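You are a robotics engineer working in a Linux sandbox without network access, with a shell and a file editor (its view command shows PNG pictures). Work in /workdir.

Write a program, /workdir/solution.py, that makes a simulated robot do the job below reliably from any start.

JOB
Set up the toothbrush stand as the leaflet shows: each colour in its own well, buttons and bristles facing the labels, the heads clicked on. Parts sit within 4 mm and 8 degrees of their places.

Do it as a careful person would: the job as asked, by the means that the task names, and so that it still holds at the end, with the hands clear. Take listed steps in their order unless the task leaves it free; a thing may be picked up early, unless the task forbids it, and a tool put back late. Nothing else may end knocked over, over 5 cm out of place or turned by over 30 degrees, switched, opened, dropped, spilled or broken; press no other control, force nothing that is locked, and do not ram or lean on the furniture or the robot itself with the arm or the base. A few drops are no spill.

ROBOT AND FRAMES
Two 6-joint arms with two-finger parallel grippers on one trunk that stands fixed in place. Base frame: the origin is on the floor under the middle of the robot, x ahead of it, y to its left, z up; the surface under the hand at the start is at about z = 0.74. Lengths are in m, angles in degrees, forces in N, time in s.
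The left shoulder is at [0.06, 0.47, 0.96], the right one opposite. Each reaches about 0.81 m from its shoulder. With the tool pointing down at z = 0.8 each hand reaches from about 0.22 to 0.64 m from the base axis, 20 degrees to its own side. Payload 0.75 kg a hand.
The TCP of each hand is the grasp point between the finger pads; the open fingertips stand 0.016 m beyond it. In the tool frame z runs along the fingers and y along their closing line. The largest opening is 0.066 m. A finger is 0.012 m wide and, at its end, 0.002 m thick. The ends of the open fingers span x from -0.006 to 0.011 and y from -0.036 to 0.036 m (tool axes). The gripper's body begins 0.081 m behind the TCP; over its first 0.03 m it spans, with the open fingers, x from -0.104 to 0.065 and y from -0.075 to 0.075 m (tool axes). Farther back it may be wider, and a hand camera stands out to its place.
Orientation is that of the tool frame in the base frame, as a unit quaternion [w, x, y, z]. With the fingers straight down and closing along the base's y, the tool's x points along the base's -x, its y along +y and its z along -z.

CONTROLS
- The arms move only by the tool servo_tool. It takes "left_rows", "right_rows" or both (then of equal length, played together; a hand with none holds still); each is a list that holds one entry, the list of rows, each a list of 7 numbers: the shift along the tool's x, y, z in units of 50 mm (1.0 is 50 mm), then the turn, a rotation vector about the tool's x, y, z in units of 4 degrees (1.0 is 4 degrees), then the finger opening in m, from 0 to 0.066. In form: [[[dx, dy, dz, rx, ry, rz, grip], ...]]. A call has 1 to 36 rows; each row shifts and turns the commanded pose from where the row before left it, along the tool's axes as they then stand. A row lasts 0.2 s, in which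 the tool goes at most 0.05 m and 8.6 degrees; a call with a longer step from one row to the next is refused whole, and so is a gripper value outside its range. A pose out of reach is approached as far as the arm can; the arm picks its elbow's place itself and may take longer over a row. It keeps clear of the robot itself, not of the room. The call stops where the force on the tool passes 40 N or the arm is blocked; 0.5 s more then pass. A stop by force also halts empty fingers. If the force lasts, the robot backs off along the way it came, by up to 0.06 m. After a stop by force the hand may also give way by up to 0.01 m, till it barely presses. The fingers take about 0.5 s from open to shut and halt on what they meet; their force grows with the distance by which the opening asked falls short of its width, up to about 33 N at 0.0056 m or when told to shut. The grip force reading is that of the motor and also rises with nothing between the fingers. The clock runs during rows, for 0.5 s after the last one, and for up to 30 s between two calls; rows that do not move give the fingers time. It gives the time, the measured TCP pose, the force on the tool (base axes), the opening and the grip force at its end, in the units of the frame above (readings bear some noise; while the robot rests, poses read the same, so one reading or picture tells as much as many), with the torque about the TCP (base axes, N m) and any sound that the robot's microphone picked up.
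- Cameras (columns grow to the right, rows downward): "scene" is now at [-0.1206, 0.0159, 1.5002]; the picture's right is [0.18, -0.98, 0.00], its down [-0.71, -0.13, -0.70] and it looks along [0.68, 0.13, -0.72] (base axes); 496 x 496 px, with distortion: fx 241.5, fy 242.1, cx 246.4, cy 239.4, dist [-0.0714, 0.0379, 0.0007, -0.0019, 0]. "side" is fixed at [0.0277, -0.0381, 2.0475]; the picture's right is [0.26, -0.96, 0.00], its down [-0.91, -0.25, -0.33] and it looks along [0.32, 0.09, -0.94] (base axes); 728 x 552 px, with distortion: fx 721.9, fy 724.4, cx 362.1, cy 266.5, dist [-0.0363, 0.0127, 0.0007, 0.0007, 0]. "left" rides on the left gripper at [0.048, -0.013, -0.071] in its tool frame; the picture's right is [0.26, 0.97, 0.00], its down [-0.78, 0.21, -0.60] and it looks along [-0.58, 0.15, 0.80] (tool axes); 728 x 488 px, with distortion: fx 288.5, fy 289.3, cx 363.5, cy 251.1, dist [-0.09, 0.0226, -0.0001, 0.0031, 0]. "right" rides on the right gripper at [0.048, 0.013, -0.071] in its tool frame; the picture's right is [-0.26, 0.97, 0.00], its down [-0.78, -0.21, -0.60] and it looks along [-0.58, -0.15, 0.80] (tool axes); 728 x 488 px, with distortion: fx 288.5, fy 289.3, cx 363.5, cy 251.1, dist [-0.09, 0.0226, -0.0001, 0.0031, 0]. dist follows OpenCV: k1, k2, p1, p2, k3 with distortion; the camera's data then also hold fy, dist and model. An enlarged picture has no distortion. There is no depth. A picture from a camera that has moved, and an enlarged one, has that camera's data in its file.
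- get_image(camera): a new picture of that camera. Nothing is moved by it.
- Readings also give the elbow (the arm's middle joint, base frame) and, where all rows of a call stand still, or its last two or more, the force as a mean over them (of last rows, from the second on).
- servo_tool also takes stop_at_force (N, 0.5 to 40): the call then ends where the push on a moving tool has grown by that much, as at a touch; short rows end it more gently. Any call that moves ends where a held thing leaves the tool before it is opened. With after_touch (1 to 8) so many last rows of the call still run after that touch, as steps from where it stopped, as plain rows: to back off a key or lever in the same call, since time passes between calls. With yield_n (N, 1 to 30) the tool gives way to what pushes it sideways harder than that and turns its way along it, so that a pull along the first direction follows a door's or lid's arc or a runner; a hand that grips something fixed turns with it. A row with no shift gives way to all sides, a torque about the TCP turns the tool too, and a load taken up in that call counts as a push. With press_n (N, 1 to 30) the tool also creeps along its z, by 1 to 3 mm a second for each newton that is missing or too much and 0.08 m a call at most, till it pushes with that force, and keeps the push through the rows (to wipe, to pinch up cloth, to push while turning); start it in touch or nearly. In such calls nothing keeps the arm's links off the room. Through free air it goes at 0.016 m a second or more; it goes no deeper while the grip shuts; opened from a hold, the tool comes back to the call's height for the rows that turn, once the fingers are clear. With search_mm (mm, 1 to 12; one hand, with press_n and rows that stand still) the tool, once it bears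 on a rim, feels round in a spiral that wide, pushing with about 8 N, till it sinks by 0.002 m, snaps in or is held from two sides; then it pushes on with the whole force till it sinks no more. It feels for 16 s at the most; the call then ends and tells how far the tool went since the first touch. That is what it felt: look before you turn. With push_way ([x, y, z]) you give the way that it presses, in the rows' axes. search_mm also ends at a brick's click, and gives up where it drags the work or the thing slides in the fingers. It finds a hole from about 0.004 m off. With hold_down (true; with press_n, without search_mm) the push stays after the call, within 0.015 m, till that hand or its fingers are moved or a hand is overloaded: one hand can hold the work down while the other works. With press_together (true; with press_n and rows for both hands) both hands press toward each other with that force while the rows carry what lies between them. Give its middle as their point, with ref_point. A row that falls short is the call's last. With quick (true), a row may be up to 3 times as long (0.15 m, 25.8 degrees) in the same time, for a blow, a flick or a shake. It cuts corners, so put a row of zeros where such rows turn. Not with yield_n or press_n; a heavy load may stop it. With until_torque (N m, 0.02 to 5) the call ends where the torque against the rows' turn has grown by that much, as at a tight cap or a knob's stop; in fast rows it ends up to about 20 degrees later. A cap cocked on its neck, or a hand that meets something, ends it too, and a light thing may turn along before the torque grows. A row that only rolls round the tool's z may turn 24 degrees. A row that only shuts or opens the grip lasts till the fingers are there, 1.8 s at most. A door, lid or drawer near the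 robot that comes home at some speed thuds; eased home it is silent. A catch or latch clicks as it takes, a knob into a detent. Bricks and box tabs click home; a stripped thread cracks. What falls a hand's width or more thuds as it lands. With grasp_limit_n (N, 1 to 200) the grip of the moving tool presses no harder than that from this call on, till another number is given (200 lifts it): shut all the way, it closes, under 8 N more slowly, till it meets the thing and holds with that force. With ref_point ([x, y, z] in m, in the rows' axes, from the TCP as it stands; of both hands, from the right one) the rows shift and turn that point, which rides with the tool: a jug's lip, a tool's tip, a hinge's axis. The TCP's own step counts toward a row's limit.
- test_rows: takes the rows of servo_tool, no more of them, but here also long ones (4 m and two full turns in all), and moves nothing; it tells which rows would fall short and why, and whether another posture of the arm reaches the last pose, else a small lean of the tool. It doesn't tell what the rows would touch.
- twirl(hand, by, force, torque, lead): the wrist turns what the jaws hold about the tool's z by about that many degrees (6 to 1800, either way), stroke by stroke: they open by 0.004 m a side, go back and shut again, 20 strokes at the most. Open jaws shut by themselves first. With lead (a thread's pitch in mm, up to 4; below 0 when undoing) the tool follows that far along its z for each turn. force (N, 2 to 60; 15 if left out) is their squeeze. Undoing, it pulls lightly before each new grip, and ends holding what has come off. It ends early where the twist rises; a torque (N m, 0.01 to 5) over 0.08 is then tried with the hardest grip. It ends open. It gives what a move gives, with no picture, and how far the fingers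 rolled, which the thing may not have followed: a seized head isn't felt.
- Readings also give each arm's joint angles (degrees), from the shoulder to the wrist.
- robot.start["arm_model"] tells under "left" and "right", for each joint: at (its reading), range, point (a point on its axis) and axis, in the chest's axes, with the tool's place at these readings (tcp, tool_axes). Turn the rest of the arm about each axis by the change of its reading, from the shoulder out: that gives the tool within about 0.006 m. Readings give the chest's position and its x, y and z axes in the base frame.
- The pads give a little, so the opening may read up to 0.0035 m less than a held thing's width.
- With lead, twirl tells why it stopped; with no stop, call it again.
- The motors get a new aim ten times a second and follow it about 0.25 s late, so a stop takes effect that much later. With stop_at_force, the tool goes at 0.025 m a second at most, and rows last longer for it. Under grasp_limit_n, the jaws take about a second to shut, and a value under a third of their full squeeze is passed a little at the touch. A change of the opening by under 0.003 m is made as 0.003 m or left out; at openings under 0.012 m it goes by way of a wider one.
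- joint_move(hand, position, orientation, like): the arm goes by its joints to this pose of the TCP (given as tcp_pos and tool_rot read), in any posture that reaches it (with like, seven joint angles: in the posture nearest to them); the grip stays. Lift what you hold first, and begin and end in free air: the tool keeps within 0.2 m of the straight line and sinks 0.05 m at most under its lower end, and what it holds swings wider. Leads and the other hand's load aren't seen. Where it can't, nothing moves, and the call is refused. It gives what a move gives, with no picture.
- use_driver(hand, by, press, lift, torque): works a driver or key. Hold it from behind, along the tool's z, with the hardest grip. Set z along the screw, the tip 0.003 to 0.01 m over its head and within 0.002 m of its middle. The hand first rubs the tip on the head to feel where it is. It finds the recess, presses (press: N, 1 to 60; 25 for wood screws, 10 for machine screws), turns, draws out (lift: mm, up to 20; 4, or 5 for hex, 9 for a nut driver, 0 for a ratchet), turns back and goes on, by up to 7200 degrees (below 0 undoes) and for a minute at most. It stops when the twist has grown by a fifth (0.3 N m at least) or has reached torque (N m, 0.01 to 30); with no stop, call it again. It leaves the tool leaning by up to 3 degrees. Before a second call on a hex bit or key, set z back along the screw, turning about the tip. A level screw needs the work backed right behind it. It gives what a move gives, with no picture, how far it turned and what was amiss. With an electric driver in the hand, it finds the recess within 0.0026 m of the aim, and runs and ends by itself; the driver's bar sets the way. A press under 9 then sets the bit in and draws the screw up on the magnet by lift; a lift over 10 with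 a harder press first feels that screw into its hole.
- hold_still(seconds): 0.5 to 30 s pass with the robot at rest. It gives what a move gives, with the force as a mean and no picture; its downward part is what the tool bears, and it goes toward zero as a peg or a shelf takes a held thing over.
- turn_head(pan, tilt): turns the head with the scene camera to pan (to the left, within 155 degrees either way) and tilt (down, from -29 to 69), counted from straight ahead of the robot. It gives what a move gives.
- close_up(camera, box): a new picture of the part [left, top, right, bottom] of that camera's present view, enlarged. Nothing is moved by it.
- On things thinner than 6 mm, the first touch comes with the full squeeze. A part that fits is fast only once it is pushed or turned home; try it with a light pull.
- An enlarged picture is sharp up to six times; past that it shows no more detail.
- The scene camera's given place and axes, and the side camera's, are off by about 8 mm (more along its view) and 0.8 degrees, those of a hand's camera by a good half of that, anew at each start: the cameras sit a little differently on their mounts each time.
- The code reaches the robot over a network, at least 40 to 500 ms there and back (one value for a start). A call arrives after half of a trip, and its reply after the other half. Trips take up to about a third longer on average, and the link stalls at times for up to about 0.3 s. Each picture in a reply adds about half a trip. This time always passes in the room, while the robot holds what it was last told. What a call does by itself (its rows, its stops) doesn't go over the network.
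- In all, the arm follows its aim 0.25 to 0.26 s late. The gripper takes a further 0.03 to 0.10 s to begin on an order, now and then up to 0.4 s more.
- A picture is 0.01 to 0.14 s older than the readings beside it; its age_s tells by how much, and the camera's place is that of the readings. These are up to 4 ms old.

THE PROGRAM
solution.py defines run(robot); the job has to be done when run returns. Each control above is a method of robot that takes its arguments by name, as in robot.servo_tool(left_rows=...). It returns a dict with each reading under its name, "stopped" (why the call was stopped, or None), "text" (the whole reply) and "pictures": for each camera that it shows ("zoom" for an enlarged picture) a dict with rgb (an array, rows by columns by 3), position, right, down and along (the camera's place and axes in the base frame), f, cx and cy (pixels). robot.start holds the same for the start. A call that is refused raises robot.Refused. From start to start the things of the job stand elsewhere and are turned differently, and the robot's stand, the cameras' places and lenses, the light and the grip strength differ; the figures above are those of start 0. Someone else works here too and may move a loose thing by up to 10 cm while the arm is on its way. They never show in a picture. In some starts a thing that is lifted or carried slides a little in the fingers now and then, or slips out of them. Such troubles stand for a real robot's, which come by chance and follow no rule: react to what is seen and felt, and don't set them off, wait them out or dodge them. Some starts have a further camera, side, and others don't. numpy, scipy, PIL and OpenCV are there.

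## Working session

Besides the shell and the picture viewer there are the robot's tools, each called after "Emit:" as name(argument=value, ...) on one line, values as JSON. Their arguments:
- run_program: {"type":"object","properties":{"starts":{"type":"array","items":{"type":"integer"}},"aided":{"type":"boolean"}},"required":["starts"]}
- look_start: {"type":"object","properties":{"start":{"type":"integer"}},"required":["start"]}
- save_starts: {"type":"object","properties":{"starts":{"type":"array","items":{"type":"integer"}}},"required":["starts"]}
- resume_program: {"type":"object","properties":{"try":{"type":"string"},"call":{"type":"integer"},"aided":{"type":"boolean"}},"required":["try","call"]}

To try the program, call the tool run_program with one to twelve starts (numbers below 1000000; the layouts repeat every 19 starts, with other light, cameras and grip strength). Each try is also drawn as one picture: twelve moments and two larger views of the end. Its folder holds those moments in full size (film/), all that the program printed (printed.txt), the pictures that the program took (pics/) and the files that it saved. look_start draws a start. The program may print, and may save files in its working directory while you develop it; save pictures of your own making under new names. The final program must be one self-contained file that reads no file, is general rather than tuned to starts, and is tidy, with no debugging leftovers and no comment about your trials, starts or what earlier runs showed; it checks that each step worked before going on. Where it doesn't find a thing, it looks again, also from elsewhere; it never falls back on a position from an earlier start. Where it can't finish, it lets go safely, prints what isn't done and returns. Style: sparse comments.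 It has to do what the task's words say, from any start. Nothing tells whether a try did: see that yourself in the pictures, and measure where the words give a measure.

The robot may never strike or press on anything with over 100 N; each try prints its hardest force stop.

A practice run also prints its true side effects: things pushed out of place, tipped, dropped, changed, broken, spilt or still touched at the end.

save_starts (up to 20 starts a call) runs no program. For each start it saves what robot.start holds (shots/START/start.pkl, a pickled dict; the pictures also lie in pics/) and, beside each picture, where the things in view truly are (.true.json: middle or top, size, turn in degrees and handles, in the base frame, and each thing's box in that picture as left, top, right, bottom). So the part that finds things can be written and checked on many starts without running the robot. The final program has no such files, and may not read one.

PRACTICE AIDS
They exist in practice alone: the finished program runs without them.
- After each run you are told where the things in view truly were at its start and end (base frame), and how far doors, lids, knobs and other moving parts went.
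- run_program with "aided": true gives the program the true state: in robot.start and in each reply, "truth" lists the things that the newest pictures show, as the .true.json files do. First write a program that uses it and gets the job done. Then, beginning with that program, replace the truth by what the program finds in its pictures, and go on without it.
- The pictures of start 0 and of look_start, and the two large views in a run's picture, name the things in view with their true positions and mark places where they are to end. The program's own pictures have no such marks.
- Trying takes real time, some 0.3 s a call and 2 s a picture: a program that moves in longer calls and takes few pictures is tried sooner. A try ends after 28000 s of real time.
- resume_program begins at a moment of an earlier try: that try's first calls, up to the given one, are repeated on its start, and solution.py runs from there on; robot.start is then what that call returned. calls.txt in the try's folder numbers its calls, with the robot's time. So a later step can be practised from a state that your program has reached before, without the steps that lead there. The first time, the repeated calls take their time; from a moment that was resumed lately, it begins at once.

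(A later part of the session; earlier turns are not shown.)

Emit:
run_program(starts=[39,42,43,44,45,47,48,49,50,51,52,53], aided=true)

```text
start 39: the program ran to its end; ended at 1190 s after 723 calls; force stops 0; side effects: none; picture: runs/027_start39/film.png
truly, at the start (base frame, m): toothbrush stand middle [0.424, 0.095, 0.753], turned -94.0 degrees; pink brush handle middle [0.475, 0.34, 0.831], turned -94.0 degrees; pink ring middle [0.426, 0.371, 0.744], turned -40.0 degrees; brush hood middle [0.574, -0.213, 0.785], turned -47.0 degrees; blue brush handle middle [0.531, 0.306, 0.831], turned -98.0 degrees; blue ring middle [0.513, 0.174, 0.744], turned 17.0 degrees; brush hood middle [0.255, -0.1, 0.785], turned 2.0 degrees; green brush handle middle [0.62, 0.202, 0.831], turned -84.0 degrees; green ring middle [0.395, 0.475, 0.744], turned 94.0 degrees; brush hood middle [0.543, -0.033, 0.785], turned -81.0 degrees; sand timer middle [0.342, 0.136, 0.781], turned -153.0 degrees; brush head middle [0.363, -0.088, 0.786], turned -76.0 degrees; brush head middle [0.374, -0.132, 0.786], turned -76.0 degrees; brush head middle [0.385, -0.176, 0.786], turned -76.0 degrees; peg block middle [0.375, -0.132, 0.75], turned -76.0 degrees
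truly, at the end (base frame, m): toothbrush stand middle [0.424, 0.095, 0.753], turned -94.0 degrees; pink brush handle middle [0.433, 0.173, 0.837], turned -93.0 degrees; pink ring middle [0.433, 0.173, 0.9], turned 67.0 degrees; brush hood middle [0.43, 0.12, 0.941], turned -64.0 degrees; blue brush handle middle [0.43, 0.121, 0.837], turned -93.0 degrees; blue ring middle [0.43, 0.12, 0.9], turned 80.0 degrees; brush hood middle [0.426, 0.069, 0.941], turned 13.0 degrees; green brush handle middle [0.426, 0.069, 0.837], turned -95.0 degrees; green ring middle [0.426, 0.068, 0.9], turned 168.0 degrees; brush hood middle [0.433, 0.172, 0.941], turned -178.0 degrees; sand timer middle [0.422, 0.016, 0.791], turned -167.0 degrees; brush head middle [0.429, 0.121, 0.941], turned -94.0 degrees; brush head middle [0.432, 0.173, 0.941], turned -94.0 degrees; brush head middle [0.425, 0.069, 0.941], turned -94.0 degrees
Done.
real 1343 cpu 93 calls 723 pics 152 sim 1190

start 42: the program ran to its end; ended at 1319 s after 730 calls; force stops 0; side effects: none; picture: runs/027_start42/film.png
truly, at the start (base frame, m): toothbrush stand middle [0.514, 0.073, 0.753], turned -112.0 degrees; pink brush handle middle [0.346, 0.278, 0.831], turned -113.0 degrees; pink ring middle [0.316, 0.38, 0.744], turned 56.0 degrees; brush hood middle [0.235, -0.117, 0.785], turned -40.0 degrees; blue brush handle middle [0.429, 0.429, 0.831], turned -124.0 degrees; blue ring middle [0.401, 0.084, 0.744], turned -164.0 degrees; brush hood middle [0.588, -0.102, 0.785], turned 81.0 degrees; green brush handle middle [0.395, 0.211, 0.831], turned -99.0 degrees; green ring middle [0.378, 0.387, 0.744], turned -124.0 degrees; brush hood middle [0.499, -0.306, 0.785], turned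 -92.0 degrees; sand timer middle [0.344, 0.043, 0.781], turned -47.0 degrees; brush head middle [0.366, -0.099, 0.786], turned -65.0 degrees; brush head middle [0.385, -0.14, 0.786], turned -65.0 degrees; brush head middle [0.404, -0.181, 0.786], turned -65.0 degrees; peg block middle [0.386, -0.14, 0.75], turned -65.0 degrees; toothbrush stand leaflet middle [0.771, 0.036, 0.873], turned -91.0 degrees
truly, at the end (base frame, m): toothbrush stand middle [0.514, 0.073, 0.753], turned -112.0 degrees; pink brush handle middle [0.547, 0.144, 0.837], turned -111.0 degrees; pink ring middle [0.546, 0.143, 0.9], turned 151.0 degrees; brush hood middle [0.528, 0.096, 0.941], turned 32.0 degrees; blue brush handle middle [0.527, 0.095, 0.837], turned -110.0 degrees; blue ring middle [0.527, 0.095, 0.9], turned -135.0 degrees; brush hood middle [0.547, 0.143, 0.941], turned -127.0 degrees; green brush handle middle [0.508, 0.047, 0.837], turned -112.0 degrees; green ring middle [0.507, 0.047, 0.9], turned 105.0 degrees; brush hood middle [0.507, 0.047, 0.941], turned 47.0 degrees; sand timer middle [0.488, -0.001, 0.791], turned -63.0 degrees; brush head middle [0.526, 0.096, 0.941], turned -110.0 degrees; brush head middle [0.546, 0.144, 0.941], turned -111.0 degrees; brush head middle [0.507, 0.048, 0.941], turned -113.0 degrees
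Done.
real 1474 cpu 88 calls 730 pics 152 sim 1319

start 43: the program ran to its end; ended at 1406 s after 802 calls; force stops 0; side effects: none; picture: runs/027_start43/film.png
truly, at the start (base frame, m): toothbrush stand middle [0.467, 0.193, 0.753], turned 161.0 degrees; pink brush handle middle [0.516, 0.387, 0.831], turned -71.0 degrees; pink ring middle [0.409, 0.362, 0.744], turned -16.0 degrees; brush hood middle [0.457, -0.155, 0.785], turned 21.0 degrees; blue brush handle middle [0.487, 0.465, 0.831], turned -79.0 degrees; blue ring middle [0.282, 0.288, 0.744], turned 108.0 degrees; brush hood middle [0.656, 0.093, 0.785], turned -13.0 degrees; green brush handle middle [0.516, 0.303, 0.831], turned -81.0 degrees; green ring middle [0.569, 0.433, 0.744], turned -56.0 degrees; brush hood middle [0.574, -0.158, 0.785], turned -44.0 degrees; sand timer middle [0.512, 0.077, 0.781], turned 93.0 degrees; brush head middle [0.583, 0.032, 0.786], turned -95.0 degrees; brush head middle [0.579, -0.013, 0.786], turned -95.0 degrees; brush head middle [0.576, -0.057, 0.786], turned -95.0 degrees; peg block middle [0.58, -0.013, 0.75], turned -95.0 degrees
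truly, at the end (base frame, m): toothbrush stand middle [0.467, 0.193, 0.753], turned 161.0 degrees; pink brush handle middle [0.539, 0.164, 0.837], turned 158.0 degrees; pink ring middle [0.539, 0.164, 0.9], turned 97.0 degrees; brush hood middle [0.491, 0.182, 0.941], turned 61.0 degrees; blue brush handle middle [0.49, 0.181, 0.837], turned 161.0 degrees; blue ring middle [0.49, 0.182, 0.9], turned -126.0 degrees; brush hood middle [0.538, 0.164, 0.941], turned -25.0 degrees; green brush handle middle [0.441, 0.197, 0.837], turned 162.0 degrees; green ring middle [0.441, 0.198, 0.9], turned -102.0 degrees; brush hood middle [0.441, 0.197, 0.941], turned -4.0 degrees; sand timer middle [0.391, 0.214, 0.791], turned -40.0 degrees; brush head middle [0.54, 0.165, 0.941], turned 162.0 degrees; brush head middle [0.49, 0.182, 0.941], turned 160.0 degrees; brush head middle [0.441, 0.198, 0.941], turned 163.0 degrees
Done.
real 1589 cpu 144 calls 802 pics 174 sim 1406

start 44: the program ran to its end; ended at 1232 s after 733 calls; force stops 0; side effects: none; picture: runs/027_start44/film.png
truly, at the start (base frame, m): toothbrush stand middle [0.518, 0.148, 0.753], turned 4.0 degrees; pink brush handle middle [0.546, 0.314, 0.831], turned -55.0 degrees; pink ring middle [0.346, 0.308, 0.744], turned -142.0 degrees; brush hood middle [0.218, 0.031, 0.785], turned 8.0 degrees; blue brush handle middle [0.449, 0.429, 0.831], turned -127.0 degrees; blue ring middle [0.547, 0.249, 0.744], turned -74.0 degrees; brush hood middle [0.544, -0.163, 0.785], turned 62.0 degrees; green brush handle middle [0.439, 0.266, 0.831], turned -106.0 degrees; green ring middle [0.486, 0.284, 0.744], turned 86.0 degrees; brush hood middle [0.277, 0.016, 0.785], turned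 112.0 degrees; sand timer middle [0.359, 0.164, 0.781], turned 117.0 degrees; brush head middle [0.412, 0.026, 0.786], turned -65.0 degrees; brush head middle [0.431, -0.015, 0.786], turned -65.0 degrees; brush head middle [0.45, -0.056, 0.786], turned -65.0 degrees; peg block middle [0.432, -0.015, 0.75], turned -65.0 degrees; toothbrush stand leaflet middle [0.751, 0.216, 0.873], turned -91.0 degrees
truly, at the end (base frame, m): toothbrush stand middle [0.518, 0.148, 0.753], turned 4.0 degrees; pink brush handle middle [0.44, 0.146, 0.837], turned 4.0 degrees; pink ring middle [0.44, 0.147, 0.9], turned -16.0 degrees; brush hood middle [0.543, 0.153, 0.941], turned -168.0 degrees; blue brush handle middle [0.491, 0.15, 0.837], turned 5.0 degrees; blue ring middle [0.491, 0.149, 0.9], turned -77.0 degrees; brush hood middle [0.44, 0.147, 0.941], turned -5.0 degrees; green brush handle middle [0.543, 0.153, 0.837], turned 4.0 degrees; green ring middle [0.543, 0.153, 0.9], turned 76.0 degrees; brush hood middle [0.491, 0.149, 0.941], turned 150.0 degrees; sand timer middle [0.595, 0.157, 0.791], turned -85.0 degrees; brush head middle [0.492, 0.149, 0.941], turned 4.0 degrees; brush head middle [0.543, 0.152, 0.941], turned 4.0 degrees; brush head middle [0.44, 0.145, 0.941], turned 4.0 degrees
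Done.
real 1375 cpu 79 calls 733 pics 149 sim 1232

start 45: the program ran to its end; ended at 1605 s after 772 calls; force stops 0; side effects: none; picture: runs/027_start45/film.png
truly, at the start (base frame, m): toothbrush stand middle [0.583, 0.146, 0.753], turned -83.0 degrees; pink brush handle middle [0.402, 0.271, 0.831], turned -44.0 degrees; pink ring middle [0.421, 0.355, 0.744], turned -169.0 degrees; brush hood middle [0.277, -0.145, 0.785], turned 135.0 degrees; blue brush handle middle [0.531, 0.387, 0.831], turned -82.0 degrees; blue ring middle [0.512, 0.324, 0.744], turned 116.0 degrees; brush hood middle [0.474, 0.08, 0.785], turned -162.0 degrees; green brush handle middle [0.484, 0.259, 0.831], turned -86.0 degrees; green ring middle [0.486, 0.134, 0.744], turned 62.0 degrees; brush hood middle [0.493, -0.013, 0.785], turned 107.0 degrees; sand timer middle [0.4, 0.138, 0.781], turned 91.0 degrees; brush head middle [0.46, -0.11, 0.786], turned -92.0 degrees; brush head middle [0.459, -0.155, 0.786], turned -92.0 degrees; brush head middle [0.457, -0.2, 0.786], turned -92.0 degrees; peg block middle [0.46, -0.155, 0.75], turned -92.0 degrees; toothbrush stand leaflet middle [0.753, 0.125, 0.873], turned -90.0 degrees
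truly, at the end (base frame, m): toothbrush stand middle [0.583, 0.146, 0.753], turned -83.0 degrees; pink brush handle middle [0.577, 0.224, 0.837], turned -81.0 degrees; pink ring middle [0.577, 0.224, 0.9], turned -50.0 degrees; brush hood middle [0.589, 0.12, 0.941], turned 162.0 degrees; blue brush handle middle [0.583, 0.172, 0.837], turned -81.0 degrees; blue ring middle [0.583, 0.173, 0.9], turned -146.0 degrees; brush hood middle [0.577, 0.224, 0.941], turned -153.0 degrees; green brush handle middle [0.59, 0.121, 0.837], turned -82.0 degrees; green ring middle [0.59, 0.12, 0.9], turned 75.0 degrees; brush hood middle [0.583, 0.172, 0.941], turned 102.0 degrees; sand timer middle [0.596, 0.069, 0.791], turned -141.0 degrees; brush head middle [0.589, 0.121, 0.941], turned -83.0 degrees; brush head middle [0.576, 0.224, 0.941], turned -84.0 degrees; brush head middle [0.582, 0.172, 0.941], turned -83.0 degrees
Done.
real 1733 cpu 89 calls 772 pics 160 sim 1604

start 47: the program ran to its end; ended at 1471 s after 909 calls; force stops 0; side effects: none; picture: runs/027_start47/film.png
truly, at the start (base frame, m): toothbrush stand middle [0.54, 0.181, 0.753], turned 109.0 degrees; pink brush handle middle [0.457, 0.388, 0.831], turned -100.0 degrees; pink ring middle [0.459, 0.642, 0.744], turned -72.0 degrees; brush hood middle [0.396, 0.127, 0.785], turned 105.0 degrees; blue brush handle middle [0.643, 0.513, 0.831], turned -113.0 degrees; blue ring middle [0.347, 0.367, 0.744], turned 178.0 degrees; brush hood middle [0.655, 0.102, 0.785], turned 62.0 degrees; green brush handle middle [0.54, 0.353, 0.831], turned -61.0 degrees; green ring middle [0.588, 0.437, 0.744], turned -49.0 degrees; brush hood middle [0.397, 0.049, 0.785], turned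 -180.0 degrees; sand timer middle [0.391, 0.261, 0.781], turned 50.0 degrees; brush head middle [0.388, -0.023, 0.786], turned -66.0 degrees; brush head middle [0.406, -0.064, 0.786], turned -66.0 degrees; brush head middle [0.425, -0.105, 0.786], turned -66.0 degrees; peg block middle [0.407, -0.064, 0.75], turned -66.0 degrees
truly, at the end (base frame, m): toothbrush stand middle [0.54, 0.181, 0.753], turned 109.0 degrees; pink brush handle middle [0.562, 0.106, 0.837], turned 108.0 degrees; pink ring middle [0.562, 0.105, 0.9], turned -7.0 degrees; brush hood middle [0.529, 0.205, 0.941], turned -4.0 degrees; blue brush handle middle [0.545, 0.155, 0.837], turned 110.0 degrees; blue ring middle [0.545, 0.155, 0.9], turned -59.0 degrees; brush hood middle [0.562, 0.105, 0.941], turned 32.0 degrees; green brush handle middle [0.528, 0.204, 0.837], turned 111.0 degrees; green ring middle [0.528, 0.204, 0.9], turned -71.0 degrees; brush hood middle [0.546, 0.155, 0.941], turned -160.0 degrees; sand timer middle [0.511, 0.253, 0.791], turned -167.0 degrees; brush head middle [0.529, 0.204, 0.941], turned 110.0 degrees; brush head middle [0.546, 0.155, 0.941], turned 111.0 degrees; brush head middle [0.563, 0.106, 0.941], turned 111.0 degrees
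Done.
real 1611 cpu 99 calls 909 pics 181 sim 1471

start 48: the program ran to its end; ended at 1128 s after 715 calls; force stops 0; side effects: none; picture: runs/027_start48/film.png
truly, at the start (base frame, m): toothbrush stand middle [0.345, 0.227, 0.753], turned -62.0 degrees; pink brush handle middle [0.4, 0.383, 0.831], turned -59.0 degrees; pink ring middle [0.5, 0.556, 0.744], turned 86.0 degrees; brush hood middle [0.362, -0.146, 0.785], turned 178.0 degrees; blue brush handle middle [0.467, 0.481, 0.831], turned -102.0 degrees; blue ring middle [0.416, 0.072, 0.744], turned -66.0 degrees; brush hood middle [0.57, 0.055, 0.785], turned -51.0 degrees; green brush handle middle [0.547, 0.363, 0.831], turned -61.0 degrees; green ring middle [0.506, 0.293, 0.744], turned 3.0 degrees; brush hood middle [0.519, -0.078, 0.785], turned -126.0 degrees; sand timer middle [0.629, -0.147, 0.781], turned -62.0 degrees; brush head middle [0.446, 0.008, 0.786], turned -109.0 degrees; brush head middle [0.432, -0.034, 0.786], turned -109.0 degrees; brush head middle [0.418, -0.077, 0.786], turned -109.0 degrees; peg block middle [0.433, -0.035, 0.75], turned -109.0 degrees
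truly, at the end (base frame, m): toothbrush stand middle [0.345, 0.227, 0.753], turned -62.0 degrees; pink brush handle middle [0.311, 0.298, 0.837], turned -61.0 degrees; pink ring middle [0.312, 0.298, 0.9], turned 174.0 degrees; brush hood middle [0.336, 0.253, 0.941], turned -158.0 degrees; blue brush handle middle [0.336, 0.252, 0.837], turned -62.0 degrees; blue ring middle [0.335, 0.252, 0.9], turned -67.0 degrees; brush hood middle [0.36, 0.207, 0.941], turned -53.0 degrees; green brush handle middle [0.36, 0.206, 0.837], turned -62.0 degrees; green ring middle [0.36, 0.206, 0.9], turned -14.0 degrees; brush hood middle [0.312, 0.298, 0.941], turned -113.0 degrees; sand timer middle [0.385, 0.16, 0.791], turned -44.0 degrees; brush head middle [0.335, 0.252, 0.941], turned -62.0 degrees; brush head middle [0.311, 0.298, 0.941], turned -62.0 degrees; brush head middle [0.359, 0.206, 0.941], turned -62.0 degrees
Done.
real 1323 cpu 90 calls 715 pics 151 sim 1128

start 49: the program ran to its end; ended at 2269 s after 1566 calls; force stops 0; side effects: none; picture: runs/027_start49/film.png
truly, at the start (base frame, m): toothbrush stand middle [0.385, 0.136, 0.753], turned -103.0 degrees; pink brush handle middle [0.469, 0.434, 0.831], turned -111.0 degrees; pink ring middle [0.525, 0.176, 0.744], turned 28.0 degrees; brush hood middle [0.317, -0.143, 0.785], turned 107.0 degrees; blue brush handle middle [0.482, 0.515, 0.831], turned -123.0 degrees; blue ring middle [0.481, 0.06, 0.744], turned 2.0 degrees; brush hood middle [0.598, 0.136, 0.785], turned 29.0 degrees; green brush handle middle [0.507, 0.272, 0.831], turned -79.0 degrees; green ring middle [0.535, 0.386, 0.744], turned -111.0 degrees; brush hood middle [0.601, -0.042, 0.785], turned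 89.0 degrees; sand timer middle [0.488, 0.118, 0.781], turned -110.0 degrees; brush head middle [0.471, -0.036, 0.786], turned -108.0 degrees; brush head middle [0.457, -0.079, 0.786], turned -108.0 degrees; brush head middle [0.443, -0.122, 0.786], turned -108.0 degrees; peg block middle [0.458, -0.08, 0.75], turned -108.0 degrees; toothbrush stand leaflet middle [0.781, 0.198, 0.873], turned -93.0 degrees
truly, at the end (base frame, m): toothbrush stand middle [0.385, 0.136, 0.753], turned -103.0 degrees; pink brush handle middle [0.406, 0.211, 0.837], turned -103.0 degrees; pink ring middle [0.407, 0.211, 0.9], turned 21.0 degrees; brush hood middle [0.407, 0.211, 0.941], turned 136.0 degrees; blue brush handle middle [0.395, 0.16, 0.837], turned -102.0 degrees; blue ring middle [0.395, 0.16, 0.9], turned 160.0 degrees; brush hood middle [0.598, 0.136, 0.785], turned 29.0 degrees; green brush handle middle [0.383, 0.109, 0.837], turned -103.0 degrees; green ring middle [0.383, 0.109, 0.9], turned -166.0 degrees; brush hood middle [0.383, 0.109, 0.941], turned 66.0 degrees; sand timer middle [0.372, 0.059, 0.791], turned -122.0 degrees; brush head middle [0.405, 0.211, 0.941], turned -103.0 degrees; brush head middle [0.383, 0.11, 0.941], turned -106.0 degrees; brush head middle [0.394, 0.16, 0.942], turned -101.0 degrees
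Setback: the head does not go in
Setback: the head does not go in
Setback: the hood is not where it was
  LOSE hood call 883 pic 171
Setback: the hood does not go in
Setback: the hood does not go in
Setback: the hood does not go in
Setback: the hood does not go in
Setback: the hood does not go in
Setback: no way for the right arm
Setback: the hood does not go in
Setback: no way for the right arm
Setback: no way for the right arm
Setback: the hood cannot be gripped
Setback: the hood cannot be gripped
Setback: the hood cannot be gripped
Setback: the hood cannot be gripped
Setback: the hood cannot be gripped
Setback: the hood cannot be gripped
Setback: the hood cannot be gripped
Setback: the hood cannot be gripped
Setback: the hood cannot be gripped
Setback: the hood cannot be gripped
Setback: the hood cannot be gripped
Setback: the hood cannot be gripped
Setback: the hood cannot be gripped
Setback: the hood cannot be gripped
Setback: the hood cannot be gripped
Setback: the hood cannot be gripped
Setback: the hood cannot be gripped
Setback: the hood cannot be gripped
Not done: hood on the blue handle
real 3025 cpu 208 calls 1542 pics 312 sim 2249

start 50: the program ran to its end; ended at 1287 s after 764 calls; force stops 0; side effects: none; picture: runs/027_start50/film.png
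truly, at the start (base frame, m): toothbrush stand middle [0.43, 0.112, 0.753], turned 165.0 degrees; pink brush handle middle [0.407, 0.302, 0.831], turned -58.0 degrees; pink ring middle [0.22, 0.261, 0.744], turned 77.0 degrees; brush hood middle [0.518, -0.109, 0.785], turned -18.0 degrees; blue brush handle middle [0.545, 0.329, 0.831], turned -110.0 degrees; blue ring middle [0.293, -0.017, 0.744], turned -122.0 degrees; brush hood middle [0.374, -0.129, 0.785], turned 0.0 degrees; green brush handle middle [0.408, 0.228, 0.831], turned -81.0 degrees; green ring middle [0.257, 0.208, 0.744], turned 13.0 degrees; brush hood middle [0.52, -0.246, 0.785], turned -93.0 degrees; sand timer middle [0.243, -0.025, 0.781], turned -68.0 degrees; brush head middle [0.443, -0.037, 0.786], turned -99.0 degrees; brush head middle [0.436, -0.082, 0.786], turned -99.0 degrees; brush head middle [0.429, -0.126, 0.786], turned -99.0 degrees; peg block middle [0.437, -0.082, 0.75], turned -99.0 degrees; toothbrush stand leaflet middle [0.693, 0.066, 0.873], turned -87.0 degrees
truly, at the end (base frame, m): toothbrush stand middle [0.43, 0.112, 0.753], turned 165.0 degrees; pink brush handle middle [0.504, 0.088, 0.837], turned 165.0 degrees; pink ring middle [0.504, 0.088, 0.9], turned -148.0 degrees; brush hood middle [0.404, 0.116, 0.941], turned 69.0 degrees; blue brush handle middle [0.454, 0.101, 0.837], turned 163.0 degrees; blue ring middle [0.454, 0.102, 0.9], turned -88.0 degrees; brush hood middle [0.504, 0.087, 0.941], turned 26.0 degrees; green brush handle middle [0.404, 0.115, 0.837], turned 166.0 degrees; green ring middle [0.404, 0.116, 0.9], turned 126.0 degrees; brush hood middle [0.454, 0.102, 0.941], turned -151.0 degrees; sand timer middle [0.353, 0.128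, 0.791], turned -180.0 degrees; brush head middle [0.504, 0.089, 0.941], turned 166.0 degrees; brush head middle [0.454, 0.102, 0.941], turned 164.0 degrees; brush head middle [0.404, 0.116, 0.941], turned 166.0 degrees
Setback: the green ring is not where it was
  LOSE green ring call 376 pic 82
Done.
real 1442 cpu 104 calls 764 pics 158 sim 1287

start 51: the program ran to its end; ended at 1283 s after 780 calls; force stops 0; side effects: none; picture: runs/027_start51/film.png
truly, at the start (base frame, m): toothbrush stand middle [0.532, 0.112, 0.753], turned -70.0 degrees; pink brush handle middle [0.567, 0.366, 0.831], turned -50.0 degrees; pink ring middle [0.429, 0.281, 0.744], turned -106.0 degrees; brush hood middle [0.453, -0.229, 0.785], turned -3.0 degrees; blue brush handle middle [0.568, 0.482, 0.831], turned -75.0 degrees; blue ring middle [0.362, 0.303, 0.744], turned 4.0 degrees; brush hood middle [0.267, 0.238, 0.785], turned 35.0 degrees; green brush handle middle [0.424, 0.331, 0.831], turned -113.0 degrees; green ring middle [0.353, 0.48, 0.744], turned 77.0 degrees; brush hood middle [0.424, -0.051, 0.785], turned -128.0 degrees; sand timer middle [0.351, 0.084, 0.781], turned 138.0 degrees; brush head middle [0.311, -0.022, 0.786], turned -116.0 degrees; brush head middle [0.291, -0.062, 0.786], turned -116.0 degrees; brush head middle [0.271, -0.102, 0.786], turned -116.0 degrees; peg block middle [0.292, -0.062, 0.75], turned -116.0 degrees; toothbrush stand leaflet middle [0.731, 0.081, 0.873], turned -88.0 degrees
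truly, at the end (base frame, m): toothbrush stand middle [0.532, 0.112, 0.753], turned -70.0 degrees; pink brush handle middle [0.509, 0.187, 0.837], turned -69.0 degrees; pink ring middle [0.51, 0.186, 0.9], turned 29.0 degrees; brush hood middle [0.51, 0.187, 0.941], turned -101.0 degrees; blue brush handle middle [0.527, 0.138, 0.837], turned -70.0 degrees; blue ring middle [0.527, 0.138, 0.9], turned 135.0 degrees; brush hood middle [0.545, 0.088, 0.941], turned 171.0 degrees; green brush handle middle [0.544, 0.089, 0.837], turned -71.0 degrees; green ring middle [0.545, 0.088, 0.9], turned 163.0 degrees; brush hood middle [0.527, 0.138, 0.941], turned -112.0 degrees; sand timer middle [0.562, 0.04, 0.791], turned -71.0 degrees; brush head middle [0.543, 0.088, 0.941], turned -69.0 degrees; brush head middle [0.526, 0.138, 0.941], turned -72.0 degrees; brush head middle [0.509, 0.186, 0.941], turned -68.0 degrees
Done.
real 1430 cpu 93 calls 780 pics 158 sim 1283

start 52: the program ran to its end; ended at 1599 s after 755 calls; force stops 0; side effects: none; picture: runs/027_start52/film.png
truly, at the start (base frame, m): toothbrush stand middle [0.413, 0.12, 0.753], turned 169.0 degrees; pink brush handle middle [0.409, 0.317, 0.831], turned -106.0 degrees; pink ring middle [0.594, 0.47, 0.744], turned -153.0 degrees; brush hood middle [0.548, 0.288, 0.785], turned -91.0 degrees; blue brush handle middle [0.357, 0.386, 0.831], turned -89.0 degrees; blue ring middle [0.481, -0.042, 0.744], turned -145.0 degrees; brush hood middle [0.469, 0.23, 0.785], turned -134.0 degrees; green brush handle middle [0.474, 0.293, 0.831], turned -108.0 degrees; green ring middle [0.44, 0.466, 0.744], turned -54.0 degrees; brush hood middle [0.455, 0.013, 0.785], turned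 67.0 degrees; sand timer middle [0.555, -0.144, 0.781], turned 121.0 degrees; brush head middle [0.34, -0.075, 0.786], turned -52.0 degrees; brush head middle [0.367, -0.11, 0.786], turned -52.0 degrees; brush head middle [0.395, -0.146, 0.786], turned -52.0 degrees; peg block middle [0.368, -0.11, 0.75], turned -52.0 degrees; toothbrush stand leaflet middle [0.745, 0.112, 0.873], turned -96.0 degrees
truly, at the end (base frame, m): toothbrush stand middle [0.413, 0.12, 0.753], turned 169.0 degrees; pink brush handle middle [0.489, 0.101, 0.837], turned 170.0 degrees; pink ring middle [0.489, 0.101, 0.9], turned 176.0 degrees; brush hood middle [0.439, 0.111, 0.941], turned -122.0 degrees; blue brush handle middle [0.438, 0.111, 0.837], turned 168.0 degrees; blue ring middle [0.438, 0.111, 0.9], turned 172.0 degrees; brush hood middle [0.49, 0.1, 0.941], turned -3.0 degrees; green brush handle middle [0.387, 0.121, 0.837], turned 165.0 degrees; green ring middle [0.386, 0.121, 0.9], turned 136.0 degrees; brush hood middle [0.386, 0.121, 0.941], turned 8.0 degrees; sand timer middle [0.336, 0.131, 0.791], turned 148.0 degrees; brush head middle [0.489, 0.102, 0.941], turned 167.0 degrees; brush head middle [0.438, 0.112, 0.941], turned 170.0 degrees; brush head middle [0.387, 0.122, 0.941], turned 171.0 degrees
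Done.
real 1662 cpu 105 calls 755 pics 157 sim 1599

start 53: the program ran to its end; ended at 1344 s after 745 calls; force stops 0; side effects: none; picture: runs/027_start53/film.png
truly, at the start (base frame, m): toothbrush stand middle [0.413, 0.211, 0.753], turned -74.0 degrees; pink brush handle middle [0.642, 0.279, 0.831], turned -65.0 degrees; pink ring middle [0.529, 0.269, 0.744], turned 177.0 degrees; brush hood middle [0.473, 0.048, 0.785], turned 7.0 degrees; blue brush handle middle [0.666, 0.338, 0.831], turned -108.0 degrees; blue ring middle [0.42, 0.061, 0.744], turned -59.0 degrees; brush hood middle [0.488, -0.139, 0.785], turned 41.0 degrees; green brush handle middle [0.574, 0.115, 0.831], turned -69.0 degrees; green ring middle [0.302, 0.295, 0.744], turned 39.0 degrees; brush hood middle [0.441, -0.215, 0.785], turned 145.0 degrees; sand timer middle [0.574, -0.165, 0.781], turned -145.0 degrees; brush head middle [0.292, -0.042, 0.786], turned -50.0 degrees; brush head middle [0.321, -0.076, 0.786], turned -50.0 degrees; brush head middle [0.349, -0.111, 0.786], turned -50.0 degrees; peg block middle [0.321, -0.076, 0.75], turned -50.0 degrees
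truly, at the end (base frame, m): toothbrush stand middle [0.413, 0.211, 0.753], turned -74.0 degrees; pink brush handle middle [0.396, 0.287, 0.837], turned -73.0 degrees; pink ring middle [0.396, 0.287, 0.9], turned 175.0 degrees; brush hood middle [0.424, 0.187, 0.941], turned 13.0 degrees; blue brush handle middle [0.41, 0.237, 0.837], turned -74.0 degrees; blue ring middle [0.41, 0.237, 0.9], turned 92.0 degrees; brush hood middle [0.41, 0.237, 0.941], turned 28.0 degrees; green brush handle middle [0.424, 0.187, 0.837], turned -74.0 degrees; green ring middle [0.424, 0.187, 0.9], turned 156.0 degrees; brush hood middle [0.396, 0.287, 0.941], turned -57.0 degrees; sand timer middle [0.438, 0.138, 0.791], turned -50.0 degrees; brush head middle [0.423, 0.187, 0.941], turned -73.0 degrees; brush head middle [0.409, 0.237, 0.941], turned -74.0 degrees; brush head middle [0.395, 0.287, 0.941], turned -75.0 degrees
Done.
real 1489 cpu 95 calls 745 pics 153 sim 1343
```

```bash
cd /workdir
grep -nE "TAKE|PUT|Setback|LOSE|STOP|REFUSED|TEXT" runs/027_start49/log.txt | cut -c1-170 | head -80
```

```text
78:TAKE timer left tilt 25 cost 0.0 call 44 t 105 
109:  PUT timer [ 0.2  0.3  0.5  0.1 -0.   0.3]   true[0.7 6.2 0.5 0. ] 
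115:TAKE pink handle left tilt 15 cost 0.0 call 99 t 197 
138:  PUT pink handle [-0.1  0.2  0.5  0.  -0.1 -0.3] askew -0.3  true[-0.4  6.1  0.4  0.5] 
142:TAKE green handle left tilt 20 cost 0.0 call 154 t 295 
205:  PUT green handle [ 0.1  0.3  0.5 -0.2 -0.1  0.2] askew 0.2  true[-0.   5.2  0.4  1. ] 
209:TAKE blue handle left tilt 15 cost 0.1 call 256 t 446 
239:  PUT blue handle [-0.6 -0.4  0.4 -0.  -0.1  0.5] askew 0.4  true[0.4 5.9 0.3 0.3] 
240:TAKE pink ring left tilt 15 cost 0.0 call 312 t 552 
268:  PUT pink ring [ 0.1 -0.1  0.3 -0.  -0.   0.3]   true[-0.7  5.4  0.8 -0. ] 
269:TAKE blue ring left tilt 10 cost 0.0 call 360 t 624 
299:  PUT blue ring [-0.3  0.1 -0.  -0.1 -0.1  0.3]   true[-0.6  5.9  0.4 -0. ] 
300:TAKE green ring left tilt 15 cost 0.0 call 413 t 708 
329:  PUT green ring [-0.   0.5  0.1 -0.  -0.   0. ]   true[-0.1  5.1  0.6  0. ] 
330:TAKE head left tilt 30 cost 0.5 call 461 t 778 
352:  TEXT 491 ['heard: snap']
360:  PUT head [-0.   0.   0.3  0.4 -0.4  1.9] askew 1.8  true[-0.7  6.   0.8  2.5] click
361:TAKE head right tilt 55 cost 2.7 call 501 t 852 
436:Setback: the head does not go in
507:Setback: the head does not go in
529:  PUT head [-1.8  1.4  0.   0.   0.  -1.3] askew -113.9  true[1.3 1.6 0.  1.7] 
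530:TAKE head left tilt 30 cost 0.4 call 712 t 1128 
556:  TEXT 745 ['heard: snap']
564:  PUT head [-0.   0.1  1.2 -0.1  1.   0.4] askew 1.2  true[-0.4  5.2  0.  -0.3] click
565:TAKE head right tilt 40 cost 1.3 call 755 t 1214 
617:  TEXT 822 ['heard: snap']
624:  PUT head [ 0.2 -0.   0.4 -0.1  0.4  1. ] askew 0.7  true[0.3 5.1 0.6 3.3] click
625:TAKE hood left tilt 35 cost 0.0 call 832 t 1321 
661:  PUT hood [ 0.5 -0.1 -0.2  0.2  0.4 -0.5]   true[-1.3  4.4  0.4 -0. ] 
662:TAKE hood left tilt 30 cost 0.1 call 880 t 1402 
664:Setback: the hood is not where it was
665:  LOSE hood call 883 pic 171
667:TAKE hood right tilt 50 cost 0.7 call 889 t 1416 
744:Setback: the hood does not go in
818:Setback: the hood does not go in
900:Setback: the hood does not go in
951:Setback: the hood does not go in
1002:Setback: the hood does not go in
1003:Setback: no way for the right arm
1008:  REFUSED 1325 joint_move it found no way there; nothing moved
1009:  REFUSED 1326 joint_move it found no way there; nothing moved
1010:  REFUSED 1327 joint_move it found no way there; nothing moved
1013:  REFUSED 1333 joint_move it found no way there; nothing moved
1016:  REFUSED 1336 joint_move it found no way there; nothing moved
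1021:  REFUSED 1340 joint_move it found no way there; nothing moved
1022:  REFUSED 1341 joint_move it found no way there; nothing moved
1023:  REFUSED 1342 joint_move it found no way there; nothing moved
1026:  REFUSED 1348 joint_move it found no way there; nothing moved
1029:  REFUSED 1351 joint_move it found no way there; nothing moved
1034:  REFUSED 1355 joint_move it found no way there; nothing moved
1035:  REFUSED 1356 joint_move it found no way there; nothing moved
1036:  REFUSED 1357 joint_move it found no way there; nothing moved
1039:  REFUSED 1363 joint_move it found no way there; nothing moved
1042:  REFUSED 1366 joint_move it found no way there; nothing moved
1047:  REFUSED 1370 joint_move it found no way there; nothing moved
1048:  REFUSED 1371 joint_move it found no way there; nothing moved
1049:  REFUSED 1372 joint_move it found no way there; nothing moved
1052:  REFUSED 1378 joint_move it found no way there; nothing moved
1055:  REFUSED 1381 joint_move it found no way there; nothing moved
1060:  REFUSED 1385 joint_move it found no way there; nothing moved
1061:  REFUSED 1386 joint_move it found no way there; nothing moved
1062:  REFUSED 1387 joint_move it found no way there; nothing moved
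1065:  REFUSED 1393 joint_move it found no way there; nothing moved
1068:Setback: the hood does not go in
1069:Setback: no way for the right arm
1070:Setback: no way for the right arm
1112:  PUT hood [ 2.1  1.1  0.  -0.   0.  -0.1]   true[ 2.1  2.8  0.  -0. ] 
1113:TAKE hood left tilt 40 cost 0.3 call 1459 t 2150 
1162:  PUT hood [-0.3 -0.9 -0.   0.5 -0.3  4.8]   true[ 0.1  4.4  0.4 -0. ] 
1163:Setback: the hood cannot be gripped
1164:Setback: the hood cannot be gripped
1165:Setback: the hood cannot be gripped
1166:Setback: the hood cannot be gripped
1167:Setback: the hood cannot be gripped
1168:Setback: the hood cannot be gripped
1169:Setback: the hood cannot be gripped
1170:Setback: the hood cannot be gripped
1171:Setback: the hood cannot be gripped
1172:Setback: the hood cannot be gripped
1173:Setback: the hood cannot be gripped
```

View /workdir/runs/027_start49/film.png

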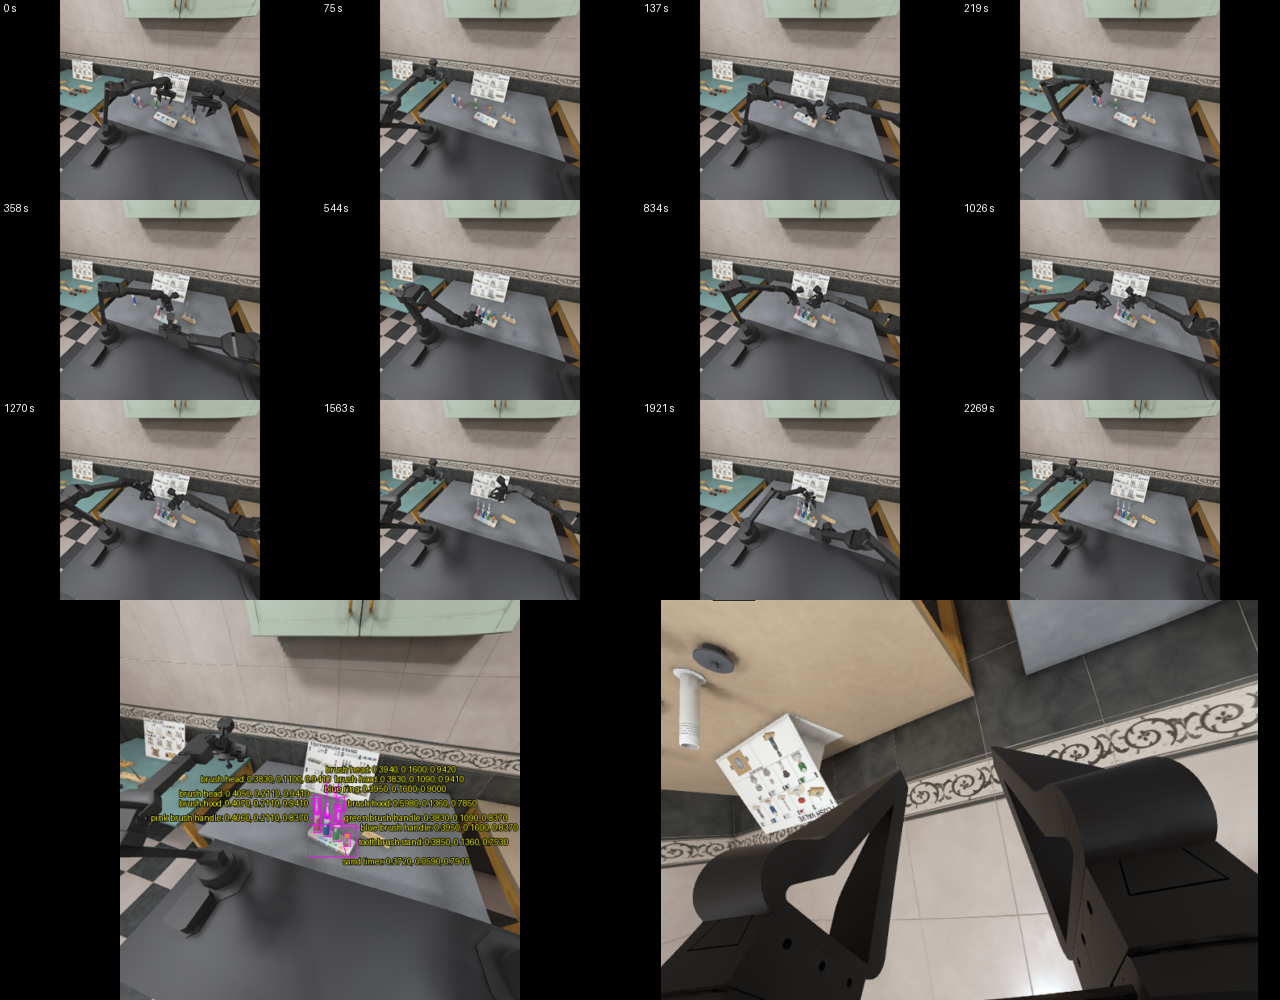

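```bash
cd /workdir && sed -n '1,77p' runs/027_start49/log.txt | grep -E "hood|stand|finger" | cut -c1-150; echo ....; sed -n '361,436p' runs/027_start49/log.txt | cut -c1-130
```

```text
    f 1 scene stand: q1.00 n172 at [382.  140.5 740. ] lean 0 true[-3.   4.5 -0.   0.5] 19s
    f 1 scene hood: q0.94 n68 at [ 318.3 -143.8  740. ] lean 0 true[ 1.3 -0.8 -0.  -0. ] 0s
    f 1 scene hood: q0.92 n84 at [596.1 -38.9 740. ] lean 0 true[-4.9  3.1 -0.  -0. ] 0s
    f 1 scene hood: q0.76 n84 at [624.3 143.  740. ] lean 0 true[26.3  7.  -0.  -0. ] 0s
    m 6 left stand: q0.98 s1 n171 d1.5 true[-4.7  2.3 -0.   0.8]
    m 7 left hood: q0.92 s0 n26 d0.1 true[-2.1 -1.7 -0.  -0. ]
    m 7 left hood: NO q0.38 s3 n84 d0.0 true[22.2  6.9 -0.  -0. ]
    m 9 left stand: q0.98 s3 n172 d1.3 true[-5.5  1.6 -0.   0.7]
    m 10 left hood: q0.86 s1 n37 d0.6 true[-6.4  3.   0.  -0. ]
    m 10 left hood: q0.62 s1 n48 d0.9 true[24.7  7.9 -0.  -0. ]
    m 11 left stand: q1.00 s4 n172 d2.1 true[-3.3  2.7 -0.   0.6]
    m 12 left hood: q0.83 s11 n84 d0.8 true[ 1.1  0.3 -0.  -0. ]
    m 12 left hood: UNSURE q0.59 s7 n76 d0.0 true[27.5  8.4 -0.  -0. ]
    m 14 right stand: q1.00 s3 n172 d1.2 true[-2.2  3.9 -0.   0.8]
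    m 15 right hood: q0.86 s4 n84 d0.9 true[-0.6  6.1 -0.  -0. ]
    m 15 right hood: q0.73 s7 n84 d0.9 true[30.1 10.4 -0.  -0. ]
    m 17 right stand: q1.00 s15 n172 d2.9 true[-0.1  6.8 -0.   1. ]
    m 18 right hood: q0.80 s10 n84 d0.5 true[ 5.3  4.2 -0.  -0. ]
    m 18 right hood: q1.00 s0 n17 d0.0 true[ 1.3  8.6 -0.  -0. ]
    m 18 right hood: q0.86 s6 n71 LOOSE3 d13.6 true[45.5 16.1  0.  -0. ]
    m 19 right stand: q1.00 s2 n169 d0.1 true[ 0.   6.6 -0.   1. ]
    m 20 right hood: q0.89 s1 n84 d0.1 true[ 1.6  8.7 -0.  -0. ]
....
TAKE head right tilt 55 cost 2.7 call 501 t 852 
    m 106 right block: q0.98 s1 n63 d0.2 true[   1.8    5.8    0.  -179.4]
    m 106 right hood: q1.00 s10 n20 d0.8 true[ 3.5  3.   0.  -0. ]
    m 106 right head: q0.95 s1 n93 d0.2 true[ 3.4  4.1 -0.   0.4]
    m 107 right head: q0.91 s2 n93 LOOSE1 d0.4 true[ 3.2  4.5 -0.   0.7]
    front 107 head [ 6.  12.3  3.5]
    width 0.012
    m 108 right blue handle: q0.80 s2 n35 LOOSE1 d0.1 true[0.2 6.  0.4 0.7]
    m 108 right blue ring: q1.00 s4 n39 d0.1 true[-0.8  5.8  0.2 -0. ]
    m 108 right head: q0.79 s3 n61 d1.8 true[ 0.2  8.2  1.4 -0.3]
    m 109 left blue handle: q0.93 s0 n42 d0.0 true[0.2 5.9 0.4 0.5]
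    m 109 left blue ring: q0.95 s2 n39 d0.1 true[-0.7  5.7  0.3 -0. ]
    m 109 left head: q0.86 s7 n88 d1.0 true[ 1.   5.1 -0.1  0.1]
    m 108 right head: q0.83 s0 n65 d0.1 true[ 1.   5.1 -0.1  0.1]
       line [ 0.6  0.  32.1 -0.2 -0.2  0.1]
       creep [ 0.2  0.9 26.   0.3 -0.  -0. ]
       settle [-0.1 -0.2 25.4  0.3 -0.  -0. ]
       creep [-0.4 -1.1 20.3  0.   0.2  0.1]
       line [-0.1 -0.9 15.8  0.1  0.2  0.2]
    m 110 right head: q0.76 s5 n63 d0.1 true[0.5 8.8 1.6 0. ]
       line [-2.5 -0.4 39.7  0.   0.4  0.1]
    m 111 right blue handle: q0.94 s1 n31 d0.1 true[-0.8  6.1  0.3  0.5]
    m 111 right blue ring: q0.97 s11 n37 d0.2 true[-0.7  6.   0.3 -0. ]
    m 111 right head: q0.88 s4 n64 d0.3 true[ 0.7  9.4  2.  -0.2]
    m 112 left blue handle: q0.93 s0 n41 d0.0 true[-0.8  6.2  0.3  0.2]
    m 112 left blue ring: q0.95 s2 n39 d0.1 true[-0.6  6.   0.3 -0. ]
    m 112 left head: q0.89 s3 n83 LOOSE3 d3.6 true[0.4 5.8 0.2 4. ]
    m 111 right head: q0.87 s6 n69 d0.3 true[ 0.2  6.  -0.   3.3]
       line [ 0.3  0.4 35.2  0.1  0.1 -0. ]
       creep [-0.1  0.  26.7  0.1 -0.  -0.3]
       settle [-0.1  0.  26.7  0.1 -0.  -0.3]
       creep [-0.6 -2.3 20.4 -0.1  0.4  0.3]
       line [-1.4 -2.  38.5 -0.1  0.4  0.3]
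    m 113 right blue handle: q0.90 s1 n30 LOOSE1 d0.1 true[-0.9  6.2  0.2  0.2]
    m 113 right blue ring: q0.97 s8 n35 d0.2 true[-0.7  6.   0.3 -0. ]
    m 113 right head: q0.87 s1 n70 LOOSE1 d0.2 true[-1.   6.6  1.1  2.7]
    m 114 left blue handle: q0.91 s1 n43 d0.1 true[-0.9  6.2  0.2  0.2]
    m 114 left blue ring: q0.97 s2 n39 d0.1 true[-0.7  6.   0.2 -0. ]
    m 114 left head: q0.91 s4 n82 d0.3 true[-1.1  6.4  0.3  2.8]
    m 113 right head: q0.89 s1 n70 d0.1 true[-1.1  6.4  0.2  2.6]
       line [ 0.  -2.3 35.8 -0.1  0.3  0.3]
       creep [ 0.8 -0.6 25.2 -0.  -0.   0.2]
       settle [ 0.8 -0.6 25.2 -0.  -0.   0.2]
       creep [ 1.4  0.9 18.5 -0.  -0.  -0.2]
       line [ 0.9  0.4 15.1  0.1  0.   0.2]
    m 115 right head: q0.81 s3 n70 d0.1 true[-0.3  5.5  0.3  2.7]
       line [-2.1 -1.3 37.6 -0.1 -0.1  0.2]
    m 116 right blue handle: q0.87 s1 n31 d0.1 true[-0.9  6.2  0.2  0.2]
    m 116 right blue ring: q1.00 s1 n35 d0.0 true[-0.7  5.9  0.2 -0. ]
    m 116 right head: q0.89 s0 n70 LOOSE1 d0.0 true[-0.3  5.9  1.   2.8]
    m 117 left blue handle: q0.86 s1 n44 LOOSE1 d0.0 true[-0.9  6.2  0.2  0.3]
    m 117 left blue ring: q0.97 s3 n39 LOOSE3 d0.7 true[-0.6  5.3  0.1 -0. ]
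    m 117 left head: q0.90 s3 n82 LOOSE1 d0.2 true[-0.2  5.7  0.1  2.9]
    m 116 right head: q0.88 s1 n69 d0.0 true[-0.2  5.8  0.1  2.8]
       line [ 0.1  1.1 33.8  0.  -0.1  0. ]
       creep [-0.3  2.1 24.8  0.1  0.1 -0.2]
       settle [-0.6  1.  25.1 -0.1 -0.1 -0. ]
       creep [-0.8  1.  21.   0.1  0.4  0.2]
       line [-1.3  1.4 20.5  0.2  0.6  0. ]
       line [-2.2  2.2 20.6  0.2  1.1 -0.1]
       line [-2.2  0.5 35.7 -0.1  0.7  0.1]
    m 118 right blue handle: q0.87 s1 n31 d0.1 true[-0.8  6.1  0.1  0.3]
    m 118 right blue ring: q1.00 s2 n35 d0.3 true[-0.9  5.5  0.2 -0. ]
    m 118 right head: q0.83 s0 n69 d0.1 true[-1.   6.5  0.5  2.7]
    m 119 left blue handle: q0.90 s1 n42 d0.0 true[-0.8  6.1  0.1  0.3]
    m 119 left blue ring: q0.93 s2 n40 d0.1 true[-0.8  5.5  0.2 -0. ]
    m 119 left head: q0.88 s2 n82 LOOSE1 d0.1 true[-0.8  5.4  0.6  2.7]
    m 118 right head: q0.84 s1 n69 d0.0 true[-0.8  5.4  0.6  2.7]
       line [-1.1  0.6 38.2 -0.   0.4  0.1]
       creep [-0.7  0.2 27.   0.1  0.  -0. ]
       settle [-0.2 -0.4 23.8 -0.  -0.3 -0.1]
       creep [-1.7 -1.3 20.4  0.1  0.1  0. ]
       line [-3.1 -1.3 20.6  0.1  0.7 -0.1]
       line [-4.  -2.  20.4  0.1  1.2  0. ]
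       line [-3.2 -2.7 34.3 -0.1  0.9  0. ]
Setback: the head does not go in
```

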